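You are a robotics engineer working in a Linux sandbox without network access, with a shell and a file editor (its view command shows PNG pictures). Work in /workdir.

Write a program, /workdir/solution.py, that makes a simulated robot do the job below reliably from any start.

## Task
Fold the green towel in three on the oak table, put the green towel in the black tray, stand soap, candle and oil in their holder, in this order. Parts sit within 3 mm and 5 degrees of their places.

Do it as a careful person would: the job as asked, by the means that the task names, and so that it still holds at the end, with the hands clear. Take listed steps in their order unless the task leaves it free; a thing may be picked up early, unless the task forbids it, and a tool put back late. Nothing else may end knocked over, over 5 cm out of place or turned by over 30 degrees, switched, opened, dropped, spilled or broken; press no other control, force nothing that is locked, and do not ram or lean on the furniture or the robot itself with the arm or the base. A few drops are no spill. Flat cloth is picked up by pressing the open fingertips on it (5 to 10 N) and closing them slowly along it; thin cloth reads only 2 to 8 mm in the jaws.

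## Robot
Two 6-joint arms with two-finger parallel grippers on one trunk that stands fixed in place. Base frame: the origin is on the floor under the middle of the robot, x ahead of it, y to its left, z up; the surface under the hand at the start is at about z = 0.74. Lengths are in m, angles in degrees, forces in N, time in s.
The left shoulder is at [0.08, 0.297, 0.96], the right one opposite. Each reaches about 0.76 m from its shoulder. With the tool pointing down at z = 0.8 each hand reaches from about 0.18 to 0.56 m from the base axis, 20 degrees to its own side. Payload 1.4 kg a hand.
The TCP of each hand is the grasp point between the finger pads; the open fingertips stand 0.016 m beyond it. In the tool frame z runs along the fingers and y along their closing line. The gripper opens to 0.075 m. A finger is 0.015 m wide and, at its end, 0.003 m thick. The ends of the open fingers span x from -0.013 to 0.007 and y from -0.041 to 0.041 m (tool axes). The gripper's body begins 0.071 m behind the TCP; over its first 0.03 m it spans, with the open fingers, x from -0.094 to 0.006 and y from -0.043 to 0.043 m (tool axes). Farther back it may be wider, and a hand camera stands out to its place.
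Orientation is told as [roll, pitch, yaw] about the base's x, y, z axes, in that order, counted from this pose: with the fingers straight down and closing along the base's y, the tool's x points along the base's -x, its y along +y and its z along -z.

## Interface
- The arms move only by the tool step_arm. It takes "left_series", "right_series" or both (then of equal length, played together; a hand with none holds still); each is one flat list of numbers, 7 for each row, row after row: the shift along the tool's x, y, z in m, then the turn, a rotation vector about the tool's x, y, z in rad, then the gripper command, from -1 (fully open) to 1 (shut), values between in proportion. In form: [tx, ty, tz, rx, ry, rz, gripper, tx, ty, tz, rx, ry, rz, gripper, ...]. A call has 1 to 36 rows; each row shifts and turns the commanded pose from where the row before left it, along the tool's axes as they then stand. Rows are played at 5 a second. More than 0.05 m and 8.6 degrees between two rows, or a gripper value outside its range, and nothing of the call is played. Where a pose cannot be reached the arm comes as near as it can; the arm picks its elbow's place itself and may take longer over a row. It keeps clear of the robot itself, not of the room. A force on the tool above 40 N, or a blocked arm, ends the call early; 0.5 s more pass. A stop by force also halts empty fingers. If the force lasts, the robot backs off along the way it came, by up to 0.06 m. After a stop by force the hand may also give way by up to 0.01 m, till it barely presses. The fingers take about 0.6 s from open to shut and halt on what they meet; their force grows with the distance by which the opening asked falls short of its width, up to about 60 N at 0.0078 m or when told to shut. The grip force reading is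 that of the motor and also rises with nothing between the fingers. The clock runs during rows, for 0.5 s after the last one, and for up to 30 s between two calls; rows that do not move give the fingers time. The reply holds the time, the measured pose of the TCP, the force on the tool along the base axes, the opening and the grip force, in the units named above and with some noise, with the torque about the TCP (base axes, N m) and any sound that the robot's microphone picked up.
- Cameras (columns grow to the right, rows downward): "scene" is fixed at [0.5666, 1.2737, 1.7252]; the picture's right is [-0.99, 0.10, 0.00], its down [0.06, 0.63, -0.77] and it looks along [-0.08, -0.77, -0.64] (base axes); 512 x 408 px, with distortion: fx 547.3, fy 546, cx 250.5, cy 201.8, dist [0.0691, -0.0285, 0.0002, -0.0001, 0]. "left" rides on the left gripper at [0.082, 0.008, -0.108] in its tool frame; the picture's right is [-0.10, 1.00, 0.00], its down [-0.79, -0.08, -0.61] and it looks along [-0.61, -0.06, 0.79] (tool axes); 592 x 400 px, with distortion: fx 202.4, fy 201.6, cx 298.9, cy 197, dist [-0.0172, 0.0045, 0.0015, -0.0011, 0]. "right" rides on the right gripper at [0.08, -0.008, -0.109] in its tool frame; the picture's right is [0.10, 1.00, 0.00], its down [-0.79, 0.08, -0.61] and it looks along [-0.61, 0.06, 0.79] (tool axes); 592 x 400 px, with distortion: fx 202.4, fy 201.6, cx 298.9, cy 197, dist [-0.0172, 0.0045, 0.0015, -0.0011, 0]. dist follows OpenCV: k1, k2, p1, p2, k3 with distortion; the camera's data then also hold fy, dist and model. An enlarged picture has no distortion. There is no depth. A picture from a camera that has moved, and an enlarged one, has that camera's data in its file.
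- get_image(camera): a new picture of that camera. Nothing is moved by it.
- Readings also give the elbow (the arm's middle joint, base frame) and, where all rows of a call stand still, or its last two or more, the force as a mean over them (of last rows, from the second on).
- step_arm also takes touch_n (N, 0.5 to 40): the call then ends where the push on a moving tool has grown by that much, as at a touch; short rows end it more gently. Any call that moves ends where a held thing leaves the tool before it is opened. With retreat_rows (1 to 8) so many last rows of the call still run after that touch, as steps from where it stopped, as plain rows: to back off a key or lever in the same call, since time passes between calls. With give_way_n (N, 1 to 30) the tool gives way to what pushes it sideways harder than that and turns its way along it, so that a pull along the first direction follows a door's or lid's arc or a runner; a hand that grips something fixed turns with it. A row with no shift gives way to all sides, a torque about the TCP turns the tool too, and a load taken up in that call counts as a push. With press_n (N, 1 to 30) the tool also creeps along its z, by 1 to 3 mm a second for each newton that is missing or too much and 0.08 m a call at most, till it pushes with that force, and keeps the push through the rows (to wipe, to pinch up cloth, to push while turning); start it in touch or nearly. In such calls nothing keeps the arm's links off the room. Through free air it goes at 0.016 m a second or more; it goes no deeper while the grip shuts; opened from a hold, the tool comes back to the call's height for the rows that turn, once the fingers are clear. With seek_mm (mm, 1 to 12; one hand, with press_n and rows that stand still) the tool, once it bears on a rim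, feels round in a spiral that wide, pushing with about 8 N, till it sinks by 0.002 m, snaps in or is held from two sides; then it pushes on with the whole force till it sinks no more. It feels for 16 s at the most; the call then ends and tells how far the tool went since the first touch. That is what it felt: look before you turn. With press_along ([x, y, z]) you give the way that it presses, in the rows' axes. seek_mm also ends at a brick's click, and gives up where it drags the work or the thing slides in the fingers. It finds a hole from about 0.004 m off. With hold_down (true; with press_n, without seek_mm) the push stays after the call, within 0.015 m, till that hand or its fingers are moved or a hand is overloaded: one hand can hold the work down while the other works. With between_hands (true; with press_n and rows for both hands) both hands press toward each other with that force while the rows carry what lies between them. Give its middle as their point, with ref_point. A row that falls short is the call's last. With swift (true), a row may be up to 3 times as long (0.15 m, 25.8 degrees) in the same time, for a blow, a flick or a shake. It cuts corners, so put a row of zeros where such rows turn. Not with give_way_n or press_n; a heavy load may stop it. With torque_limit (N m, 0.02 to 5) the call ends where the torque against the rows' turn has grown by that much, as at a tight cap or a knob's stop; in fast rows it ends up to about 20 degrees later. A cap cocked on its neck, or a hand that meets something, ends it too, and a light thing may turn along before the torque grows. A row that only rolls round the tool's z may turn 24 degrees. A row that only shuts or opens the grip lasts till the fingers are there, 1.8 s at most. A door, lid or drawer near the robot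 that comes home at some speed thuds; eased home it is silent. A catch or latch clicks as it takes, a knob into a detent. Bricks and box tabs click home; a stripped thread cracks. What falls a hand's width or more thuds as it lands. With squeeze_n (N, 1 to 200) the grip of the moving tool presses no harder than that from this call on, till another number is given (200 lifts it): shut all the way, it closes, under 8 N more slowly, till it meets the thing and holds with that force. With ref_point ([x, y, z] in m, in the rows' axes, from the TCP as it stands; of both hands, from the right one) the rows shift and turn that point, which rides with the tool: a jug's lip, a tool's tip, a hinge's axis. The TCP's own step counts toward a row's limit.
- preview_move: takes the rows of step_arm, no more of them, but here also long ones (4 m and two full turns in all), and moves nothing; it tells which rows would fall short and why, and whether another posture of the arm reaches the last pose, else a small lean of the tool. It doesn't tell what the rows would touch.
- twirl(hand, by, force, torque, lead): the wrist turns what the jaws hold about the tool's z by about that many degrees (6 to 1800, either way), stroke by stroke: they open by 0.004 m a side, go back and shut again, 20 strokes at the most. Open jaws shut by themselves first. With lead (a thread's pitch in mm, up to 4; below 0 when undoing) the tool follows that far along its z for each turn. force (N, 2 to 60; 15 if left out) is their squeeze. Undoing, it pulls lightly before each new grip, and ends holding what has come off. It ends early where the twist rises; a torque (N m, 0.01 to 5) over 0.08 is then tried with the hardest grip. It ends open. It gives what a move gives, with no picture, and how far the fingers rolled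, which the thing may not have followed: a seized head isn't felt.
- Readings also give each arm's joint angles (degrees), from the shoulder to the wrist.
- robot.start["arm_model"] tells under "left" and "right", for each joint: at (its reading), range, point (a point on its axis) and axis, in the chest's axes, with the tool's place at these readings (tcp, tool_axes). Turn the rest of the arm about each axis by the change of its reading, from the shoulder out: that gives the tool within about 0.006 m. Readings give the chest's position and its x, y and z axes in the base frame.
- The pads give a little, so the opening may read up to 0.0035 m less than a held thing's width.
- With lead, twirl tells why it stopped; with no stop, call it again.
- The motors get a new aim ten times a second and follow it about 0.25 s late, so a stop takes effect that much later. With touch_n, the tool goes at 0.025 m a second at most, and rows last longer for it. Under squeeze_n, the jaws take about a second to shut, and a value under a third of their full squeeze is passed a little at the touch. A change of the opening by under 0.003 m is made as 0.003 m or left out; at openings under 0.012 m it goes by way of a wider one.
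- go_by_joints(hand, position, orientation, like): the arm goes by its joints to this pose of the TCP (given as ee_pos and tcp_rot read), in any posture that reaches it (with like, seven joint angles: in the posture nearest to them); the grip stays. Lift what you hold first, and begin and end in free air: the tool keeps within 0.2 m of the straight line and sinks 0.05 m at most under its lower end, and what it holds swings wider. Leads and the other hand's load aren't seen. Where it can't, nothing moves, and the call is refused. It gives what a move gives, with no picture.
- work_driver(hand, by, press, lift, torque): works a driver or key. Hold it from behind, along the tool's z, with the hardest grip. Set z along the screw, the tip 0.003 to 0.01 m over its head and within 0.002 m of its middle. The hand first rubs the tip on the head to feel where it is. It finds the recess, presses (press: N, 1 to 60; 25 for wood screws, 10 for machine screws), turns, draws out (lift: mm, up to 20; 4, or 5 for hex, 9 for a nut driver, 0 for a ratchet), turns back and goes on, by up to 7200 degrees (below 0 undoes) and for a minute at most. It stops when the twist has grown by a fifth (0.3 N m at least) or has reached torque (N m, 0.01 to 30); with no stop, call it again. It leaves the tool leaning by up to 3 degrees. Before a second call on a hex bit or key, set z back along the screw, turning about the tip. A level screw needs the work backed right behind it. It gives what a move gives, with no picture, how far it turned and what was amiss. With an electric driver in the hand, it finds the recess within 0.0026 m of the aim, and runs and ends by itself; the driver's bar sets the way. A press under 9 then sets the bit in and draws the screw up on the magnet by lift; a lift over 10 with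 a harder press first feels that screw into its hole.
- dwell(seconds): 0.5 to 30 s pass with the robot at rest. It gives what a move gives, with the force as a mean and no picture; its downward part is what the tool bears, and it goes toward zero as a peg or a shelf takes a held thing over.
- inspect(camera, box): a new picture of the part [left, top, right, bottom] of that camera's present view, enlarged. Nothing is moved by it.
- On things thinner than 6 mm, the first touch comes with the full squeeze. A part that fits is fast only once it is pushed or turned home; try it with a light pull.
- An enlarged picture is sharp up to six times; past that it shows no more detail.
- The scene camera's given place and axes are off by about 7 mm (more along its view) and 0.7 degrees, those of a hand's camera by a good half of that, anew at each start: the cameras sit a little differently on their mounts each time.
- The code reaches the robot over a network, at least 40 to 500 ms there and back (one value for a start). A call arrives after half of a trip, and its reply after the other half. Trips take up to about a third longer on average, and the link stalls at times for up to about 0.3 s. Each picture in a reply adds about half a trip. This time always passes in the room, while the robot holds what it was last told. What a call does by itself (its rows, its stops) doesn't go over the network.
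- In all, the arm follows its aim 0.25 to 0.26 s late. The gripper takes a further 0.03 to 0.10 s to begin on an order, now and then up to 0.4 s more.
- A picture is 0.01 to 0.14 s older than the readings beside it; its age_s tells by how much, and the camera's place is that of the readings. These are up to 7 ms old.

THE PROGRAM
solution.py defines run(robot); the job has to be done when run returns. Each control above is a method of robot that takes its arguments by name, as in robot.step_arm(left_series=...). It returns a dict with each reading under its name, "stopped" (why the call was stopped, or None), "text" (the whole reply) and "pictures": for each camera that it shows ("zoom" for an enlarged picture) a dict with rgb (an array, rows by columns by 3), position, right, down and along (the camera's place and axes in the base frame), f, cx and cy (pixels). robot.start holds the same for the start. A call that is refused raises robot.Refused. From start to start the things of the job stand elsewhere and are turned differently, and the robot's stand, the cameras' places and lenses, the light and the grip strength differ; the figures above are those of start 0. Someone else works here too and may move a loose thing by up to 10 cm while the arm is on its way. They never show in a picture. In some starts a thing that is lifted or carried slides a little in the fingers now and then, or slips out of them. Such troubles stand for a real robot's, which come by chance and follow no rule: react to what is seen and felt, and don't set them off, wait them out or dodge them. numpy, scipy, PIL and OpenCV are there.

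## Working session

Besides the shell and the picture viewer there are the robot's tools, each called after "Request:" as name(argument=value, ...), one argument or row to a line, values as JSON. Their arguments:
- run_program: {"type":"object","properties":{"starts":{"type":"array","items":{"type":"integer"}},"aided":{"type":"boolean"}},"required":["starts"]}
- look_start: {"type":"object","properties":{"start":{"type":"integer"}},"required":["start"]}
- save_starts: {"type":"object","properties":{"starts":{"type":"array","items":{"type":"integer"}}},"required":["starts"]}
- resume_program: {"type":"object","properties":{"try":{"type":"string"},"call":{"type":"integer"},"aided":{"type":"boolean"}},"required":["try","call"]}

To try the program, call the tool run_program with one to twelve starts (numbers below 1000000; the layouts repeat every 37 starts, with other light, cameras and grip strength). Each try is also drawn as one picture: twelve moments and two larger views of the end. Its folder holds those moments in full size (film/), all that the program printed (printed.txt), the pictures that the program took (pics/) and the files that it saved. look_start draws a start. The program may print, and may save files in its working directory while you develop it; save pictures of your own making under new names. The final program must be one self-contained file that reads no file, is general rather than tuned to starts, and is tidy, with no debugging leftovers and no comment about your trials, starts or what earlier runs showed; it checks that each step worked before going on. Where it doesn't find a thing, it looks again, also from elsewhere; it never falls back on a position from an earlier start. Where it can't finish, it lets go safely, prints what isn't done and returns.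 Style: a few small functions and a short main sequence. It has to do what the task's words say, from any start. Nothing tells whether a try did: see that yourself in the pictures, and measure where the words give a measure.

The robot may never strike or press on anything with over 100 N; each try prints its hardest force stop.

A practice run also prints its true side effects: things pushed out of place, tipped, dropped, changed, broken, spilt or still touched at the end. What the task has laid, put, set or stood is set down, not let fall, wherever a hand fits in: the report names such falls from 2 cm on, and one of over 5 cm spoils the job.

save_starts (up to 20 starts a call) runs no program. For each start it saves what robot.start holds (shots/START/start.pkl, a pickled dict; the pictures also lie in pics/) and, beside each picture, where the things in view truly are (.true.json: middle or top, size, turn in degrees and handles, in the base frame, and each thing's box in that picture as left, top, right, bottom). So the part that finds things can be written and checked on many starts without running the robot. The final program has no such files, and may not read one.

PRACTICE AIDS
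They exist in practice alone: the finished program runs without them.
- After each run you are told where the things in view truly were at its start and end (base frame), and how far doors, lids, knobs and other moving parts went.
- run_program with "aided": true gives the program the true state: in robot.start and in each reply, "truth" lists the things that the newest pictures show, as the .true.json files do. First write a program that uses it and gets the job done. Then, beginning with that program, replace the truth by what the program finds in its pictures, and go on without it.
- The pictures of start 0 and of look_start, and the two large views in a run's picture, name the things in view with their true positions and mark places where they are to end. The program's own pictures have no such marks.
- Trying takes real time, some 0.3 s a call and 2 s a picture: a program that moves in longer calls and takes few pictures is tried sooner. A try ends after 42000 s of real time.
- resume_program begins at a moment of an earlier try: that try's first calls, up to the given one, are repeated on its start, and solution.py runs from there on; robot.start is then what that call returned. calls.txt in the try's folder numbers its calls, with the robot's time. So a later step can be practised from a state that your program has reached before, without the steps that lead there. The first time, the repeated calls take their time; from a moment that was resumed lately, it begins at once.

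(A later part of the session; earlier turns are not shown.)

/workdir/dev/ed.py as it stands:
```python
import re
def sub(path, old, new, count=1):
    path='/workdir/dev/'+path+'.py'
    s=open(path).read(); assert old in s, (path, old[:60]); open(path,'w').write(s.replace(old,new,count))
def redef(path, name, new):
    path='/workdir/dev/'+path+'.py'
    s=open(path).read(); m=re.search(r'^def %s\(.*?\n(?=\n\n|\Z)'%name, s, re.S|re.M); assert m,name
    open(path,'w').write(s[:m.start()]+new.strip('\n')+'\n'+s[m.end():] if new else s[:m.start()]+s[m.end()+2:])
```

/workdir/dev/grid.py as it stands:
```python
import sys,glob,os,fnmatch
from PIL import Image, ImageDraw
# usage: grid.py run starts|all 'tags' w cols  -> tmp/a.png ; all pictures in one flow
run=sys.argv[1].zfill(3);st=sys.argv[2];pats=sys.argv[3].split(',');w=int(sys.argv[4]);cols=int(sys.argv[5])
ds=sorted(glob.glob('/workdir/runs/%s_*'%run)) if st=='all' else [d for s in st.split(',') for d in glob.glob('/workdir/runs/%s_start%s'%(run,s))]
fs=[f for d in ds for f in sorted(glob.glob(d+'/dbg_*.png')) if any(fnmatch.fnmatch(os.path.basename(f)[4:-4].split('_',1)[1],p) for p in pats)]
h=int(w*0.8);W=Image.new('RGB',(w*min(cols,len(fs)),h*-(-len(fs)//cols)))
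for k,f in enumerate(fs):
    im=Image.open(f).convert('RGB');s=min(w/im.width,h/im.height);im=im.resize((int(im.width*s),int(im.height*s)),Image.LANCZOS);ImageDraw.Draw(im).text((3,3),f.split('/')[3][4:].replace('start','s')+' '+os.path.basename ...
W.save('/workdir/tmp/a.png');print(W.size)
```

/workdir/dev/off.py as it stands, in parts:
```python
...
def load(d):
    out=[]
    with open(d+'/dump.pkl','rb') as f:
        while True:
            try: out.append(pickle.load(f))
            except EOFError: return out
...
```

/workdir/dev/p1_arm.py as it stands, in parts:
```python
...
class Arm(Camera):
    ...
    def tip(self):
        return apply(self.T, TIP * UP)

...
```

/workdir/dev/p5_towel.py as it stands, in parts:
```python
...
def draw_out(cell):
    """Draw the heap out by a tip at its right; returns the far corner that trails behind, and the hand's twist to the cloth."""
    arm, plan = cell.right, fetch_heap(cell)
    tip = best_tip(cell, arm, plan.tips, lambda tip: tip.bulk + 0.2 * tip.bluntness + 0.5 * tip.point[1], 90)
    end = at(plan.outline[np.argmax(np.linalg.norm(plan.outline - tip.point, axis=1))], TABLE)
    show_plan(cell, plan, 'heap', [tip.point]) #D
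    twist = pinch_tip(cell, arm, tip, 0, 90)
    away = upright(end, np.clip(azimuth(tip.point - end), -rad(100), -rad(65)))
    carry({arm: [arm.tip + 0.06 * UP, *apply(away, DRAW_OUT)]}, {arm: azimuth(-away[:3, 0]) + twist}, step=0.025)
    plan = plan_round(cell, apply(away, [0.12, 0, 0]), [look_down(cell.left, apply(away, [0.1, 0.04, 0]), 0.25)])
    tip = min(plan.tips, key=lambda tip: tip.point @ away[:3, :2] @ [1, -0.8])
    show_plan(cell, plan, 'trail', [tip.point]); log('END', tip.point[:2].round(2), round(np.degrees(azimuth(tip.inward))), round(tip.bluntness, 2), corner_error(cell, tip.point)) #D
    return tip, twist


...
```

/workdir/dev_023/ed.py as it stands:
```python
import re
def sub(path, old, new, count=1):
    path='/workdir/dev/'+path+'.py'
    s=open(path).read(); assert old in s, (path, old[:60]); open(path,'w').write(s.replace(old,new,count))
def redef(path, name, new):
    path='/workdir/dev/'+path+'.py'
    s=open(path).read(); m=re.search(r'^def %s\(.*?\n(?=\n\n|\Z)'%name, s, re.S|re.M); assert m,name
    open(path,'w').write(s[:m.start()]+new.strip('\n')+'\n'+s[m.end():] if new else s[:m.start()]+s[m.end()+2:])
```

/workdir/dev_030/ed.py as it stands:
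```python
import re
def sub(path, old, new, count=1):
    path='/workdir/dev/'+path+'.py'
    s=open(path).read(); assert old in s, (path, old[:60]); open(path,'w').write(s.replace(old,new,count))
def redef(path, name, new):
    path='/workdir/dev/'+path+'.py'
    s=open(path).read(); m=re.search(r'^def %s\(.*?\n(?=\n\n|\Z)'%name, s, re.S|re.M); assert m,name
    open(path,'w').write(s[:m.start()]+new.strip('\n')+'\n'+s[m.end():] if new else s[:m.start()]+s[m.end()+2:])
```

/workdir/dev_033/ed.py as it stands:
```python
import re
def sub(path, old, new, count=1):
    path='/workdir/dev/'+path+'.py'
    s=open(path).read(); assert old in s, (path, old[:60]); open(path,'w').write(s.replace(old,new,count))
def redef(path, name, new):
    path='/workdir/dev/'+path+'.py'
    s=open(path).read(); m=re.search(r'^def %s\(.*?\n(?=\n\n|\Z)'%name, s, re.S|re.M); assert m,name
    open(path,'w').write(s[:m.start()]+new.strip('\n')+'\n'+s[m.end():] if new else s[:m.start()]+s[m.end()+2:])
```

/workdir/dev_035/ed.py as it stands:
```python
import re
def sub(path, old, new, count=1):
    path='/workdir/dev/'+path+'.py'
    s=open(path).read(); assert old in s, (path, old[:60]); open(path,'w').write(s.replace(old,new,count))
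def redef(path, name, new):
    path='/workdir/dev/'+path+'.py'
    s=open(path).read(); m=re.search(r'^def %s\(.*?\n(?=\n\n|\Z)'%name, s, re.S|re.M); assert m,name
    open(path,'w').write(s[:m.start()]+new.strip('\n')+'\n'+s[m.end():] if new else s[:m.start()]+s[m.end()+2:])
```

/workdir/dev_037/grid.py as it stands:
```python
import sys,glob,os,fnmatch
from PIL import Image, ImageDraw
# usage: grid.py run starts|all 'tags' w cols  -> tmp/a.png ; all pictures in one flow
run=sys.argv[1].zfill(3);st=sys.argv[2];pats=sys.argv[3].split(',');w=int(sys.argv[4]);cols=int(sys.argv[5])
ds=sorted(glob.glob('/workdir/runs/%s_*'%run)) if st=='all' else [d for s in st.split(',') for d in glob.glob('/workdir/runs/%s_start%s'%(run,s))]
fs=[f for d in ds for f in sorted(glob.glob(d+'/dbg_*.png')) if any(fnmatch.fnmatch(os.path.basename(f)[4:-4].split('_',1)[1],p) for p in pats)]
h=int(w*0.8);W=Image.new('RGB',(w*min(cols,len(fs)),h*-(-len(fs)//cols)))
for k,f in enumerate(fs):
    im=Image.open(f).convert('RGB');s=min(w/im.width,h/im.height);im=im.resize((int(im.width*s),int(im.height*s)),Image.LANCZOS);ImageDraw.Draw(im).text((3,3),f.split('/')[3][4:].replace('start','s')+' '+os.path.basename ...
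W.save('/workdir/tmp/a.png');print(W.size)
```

```bash
cd /workdir; python dev/grid.py 40 7,34,22 'heap,close,trail,fail,diag,flaps' 250 7; grep -vE '^  #' runs/040_start22/log.txt | head -30 | cut -c1-150; grep -vE '^  #' runs/040_start7/log.txt | sed -n 8,26p | cut -c1-150
```

```text
(1750, 1600)
START 22
STATE cal call 0
LANE [ 0.34 -0.09] 0
ASIDE candle left [0.383 0.134] [0.44 0.2 ] tilt 0
pick 1.0 [-0.1 -0.6]
ASIDE oil left [0.49  0.088] [0.44 0.28] tilt 0
pick 0.57 [ 1.1 -1.7]
STATE clear call 27
SLIDE right [ 0.538 -0.252] [0.4 0. ] 0.025
P r 0 0.0 t 0 w 0 
P r 1 0.8 t 0 w 0 r:c0@141
P r 2 1.6 t 0 w 0 r:c0@136
TROUBLE the towel cannot be pinched
Trouble: the towel cannot be pinched
FAILED the towel cannot be pinched ['do_towel', 'fold_towel', 'spread_out', 'take_short_edge', 'draw_out', 'pinch_tip']
STATE fail call 68
P r 0 0.0 t 0 w 0 
P r 1 0.0 t 0 w 0 
P r 2 0.0 t 0 w 0 
TROUBLE the towel cannot be pinched
Trouble: the towel cannot be pinched
FAILED the towel cannot be pinched ['do_towel', 'fold_towel', 'spread_out', 'take_short_edge', 'draw_out', 'pinch_tip']
STATE fail call 99
P r 0 0.0 t 0 w 0 
P r 1 5.9 t 0 w 0 r:c0@97
END [ 0.58 -0.23] -170 0.39 [  2 -19 -18]
TROUBLE a corner of the towel is out of reach
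Trouble: a corner of the towel is out of reach
FAILED a corner of the towel is out of reach ['do_towel', 'fold_towel', 'spread_out', 'take_short_edge', 'pinch_tip', 'aim']
STATE fail call 130
    oil [-0.4 -0.7] -31.1
STATE cal call 57
LANE [ 0.33 -0.02] 0
ASIDE candle left [0.257 0.171] [0.52 0.24] tilt 0
pick 1.0 [-0.2 -0.9]
ASIDE soap left [0.454 0.126] [0.52 0.32] tilt 5
pick 1.0 [-0.4 -0.2]
STATE clear call 83
SLIDE right [ 0.5   -0.087] [0.39 0.06] 0.027
P r 0 4.6 t 0 w 0 r:c0@107
END [ 0.56 -0.15] -143 0.27 [ 0 -4  1]
TROUBLE a corner of the towel is out of reach
Trouble: a corner of the towel is out of reach
FAILED a corner of the towel is out of reach ['do_towel', 'fold_towel', 'spread_out', 'take_short_edge', 'pinch_tip', 'aim']
STATE fail call 117
P r 0 7.4 t 0 w 15 r:c0@53
END [ 0.37 -0.04] -84 0.31 [ 2 -3  1]
P l 0 4.1 t 0 w -45 l:c2@32 r:c0@139
S 402 l:c2@31 r:c0@141
```

View /workdir/tmp/a.png

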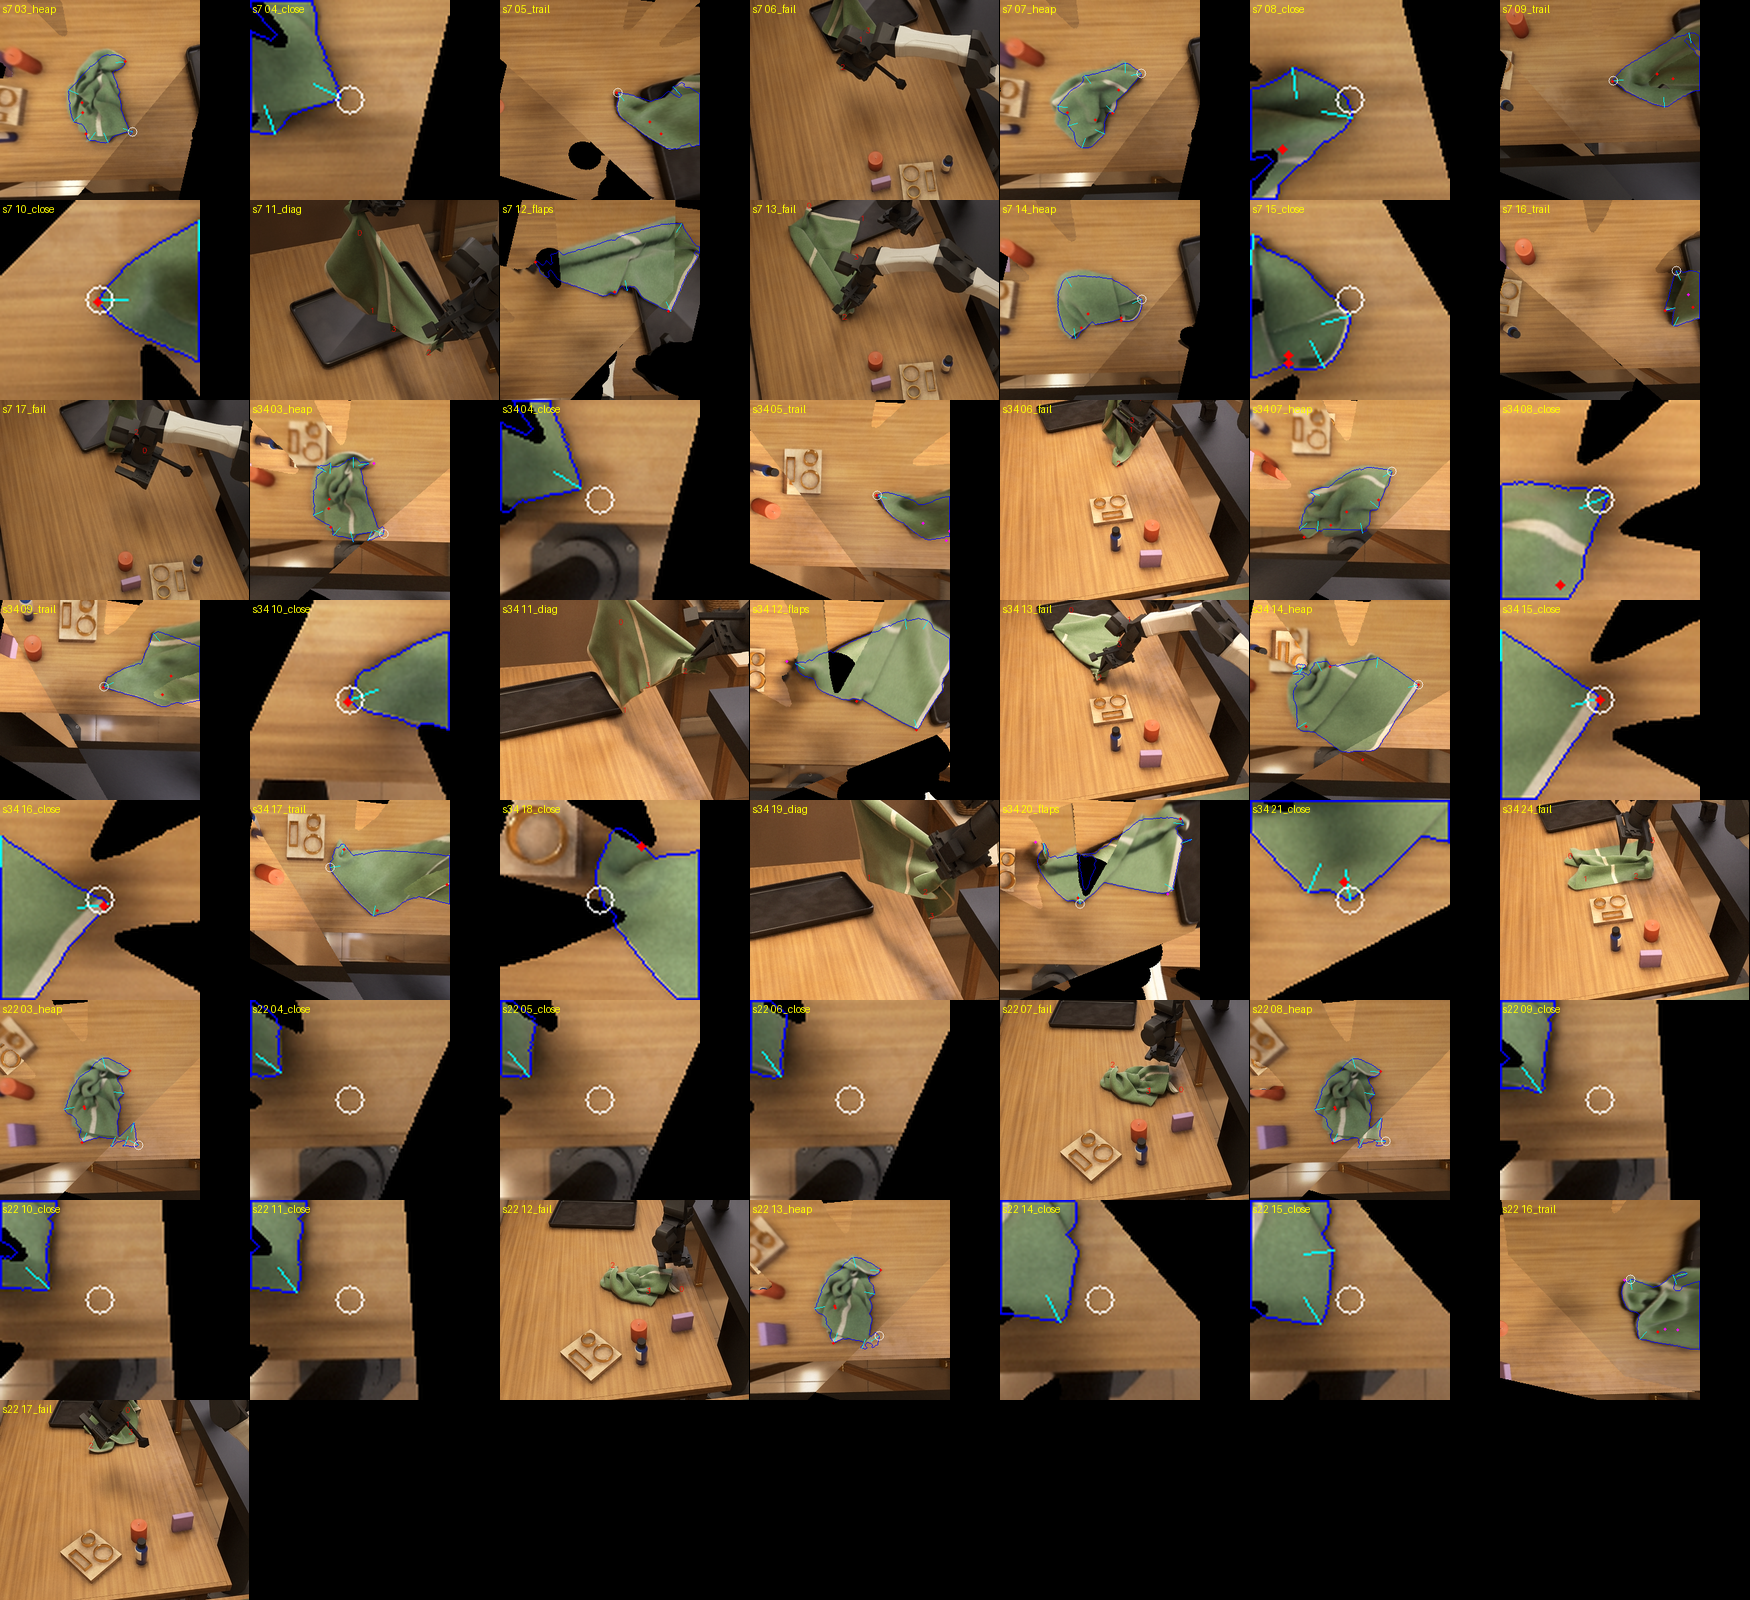

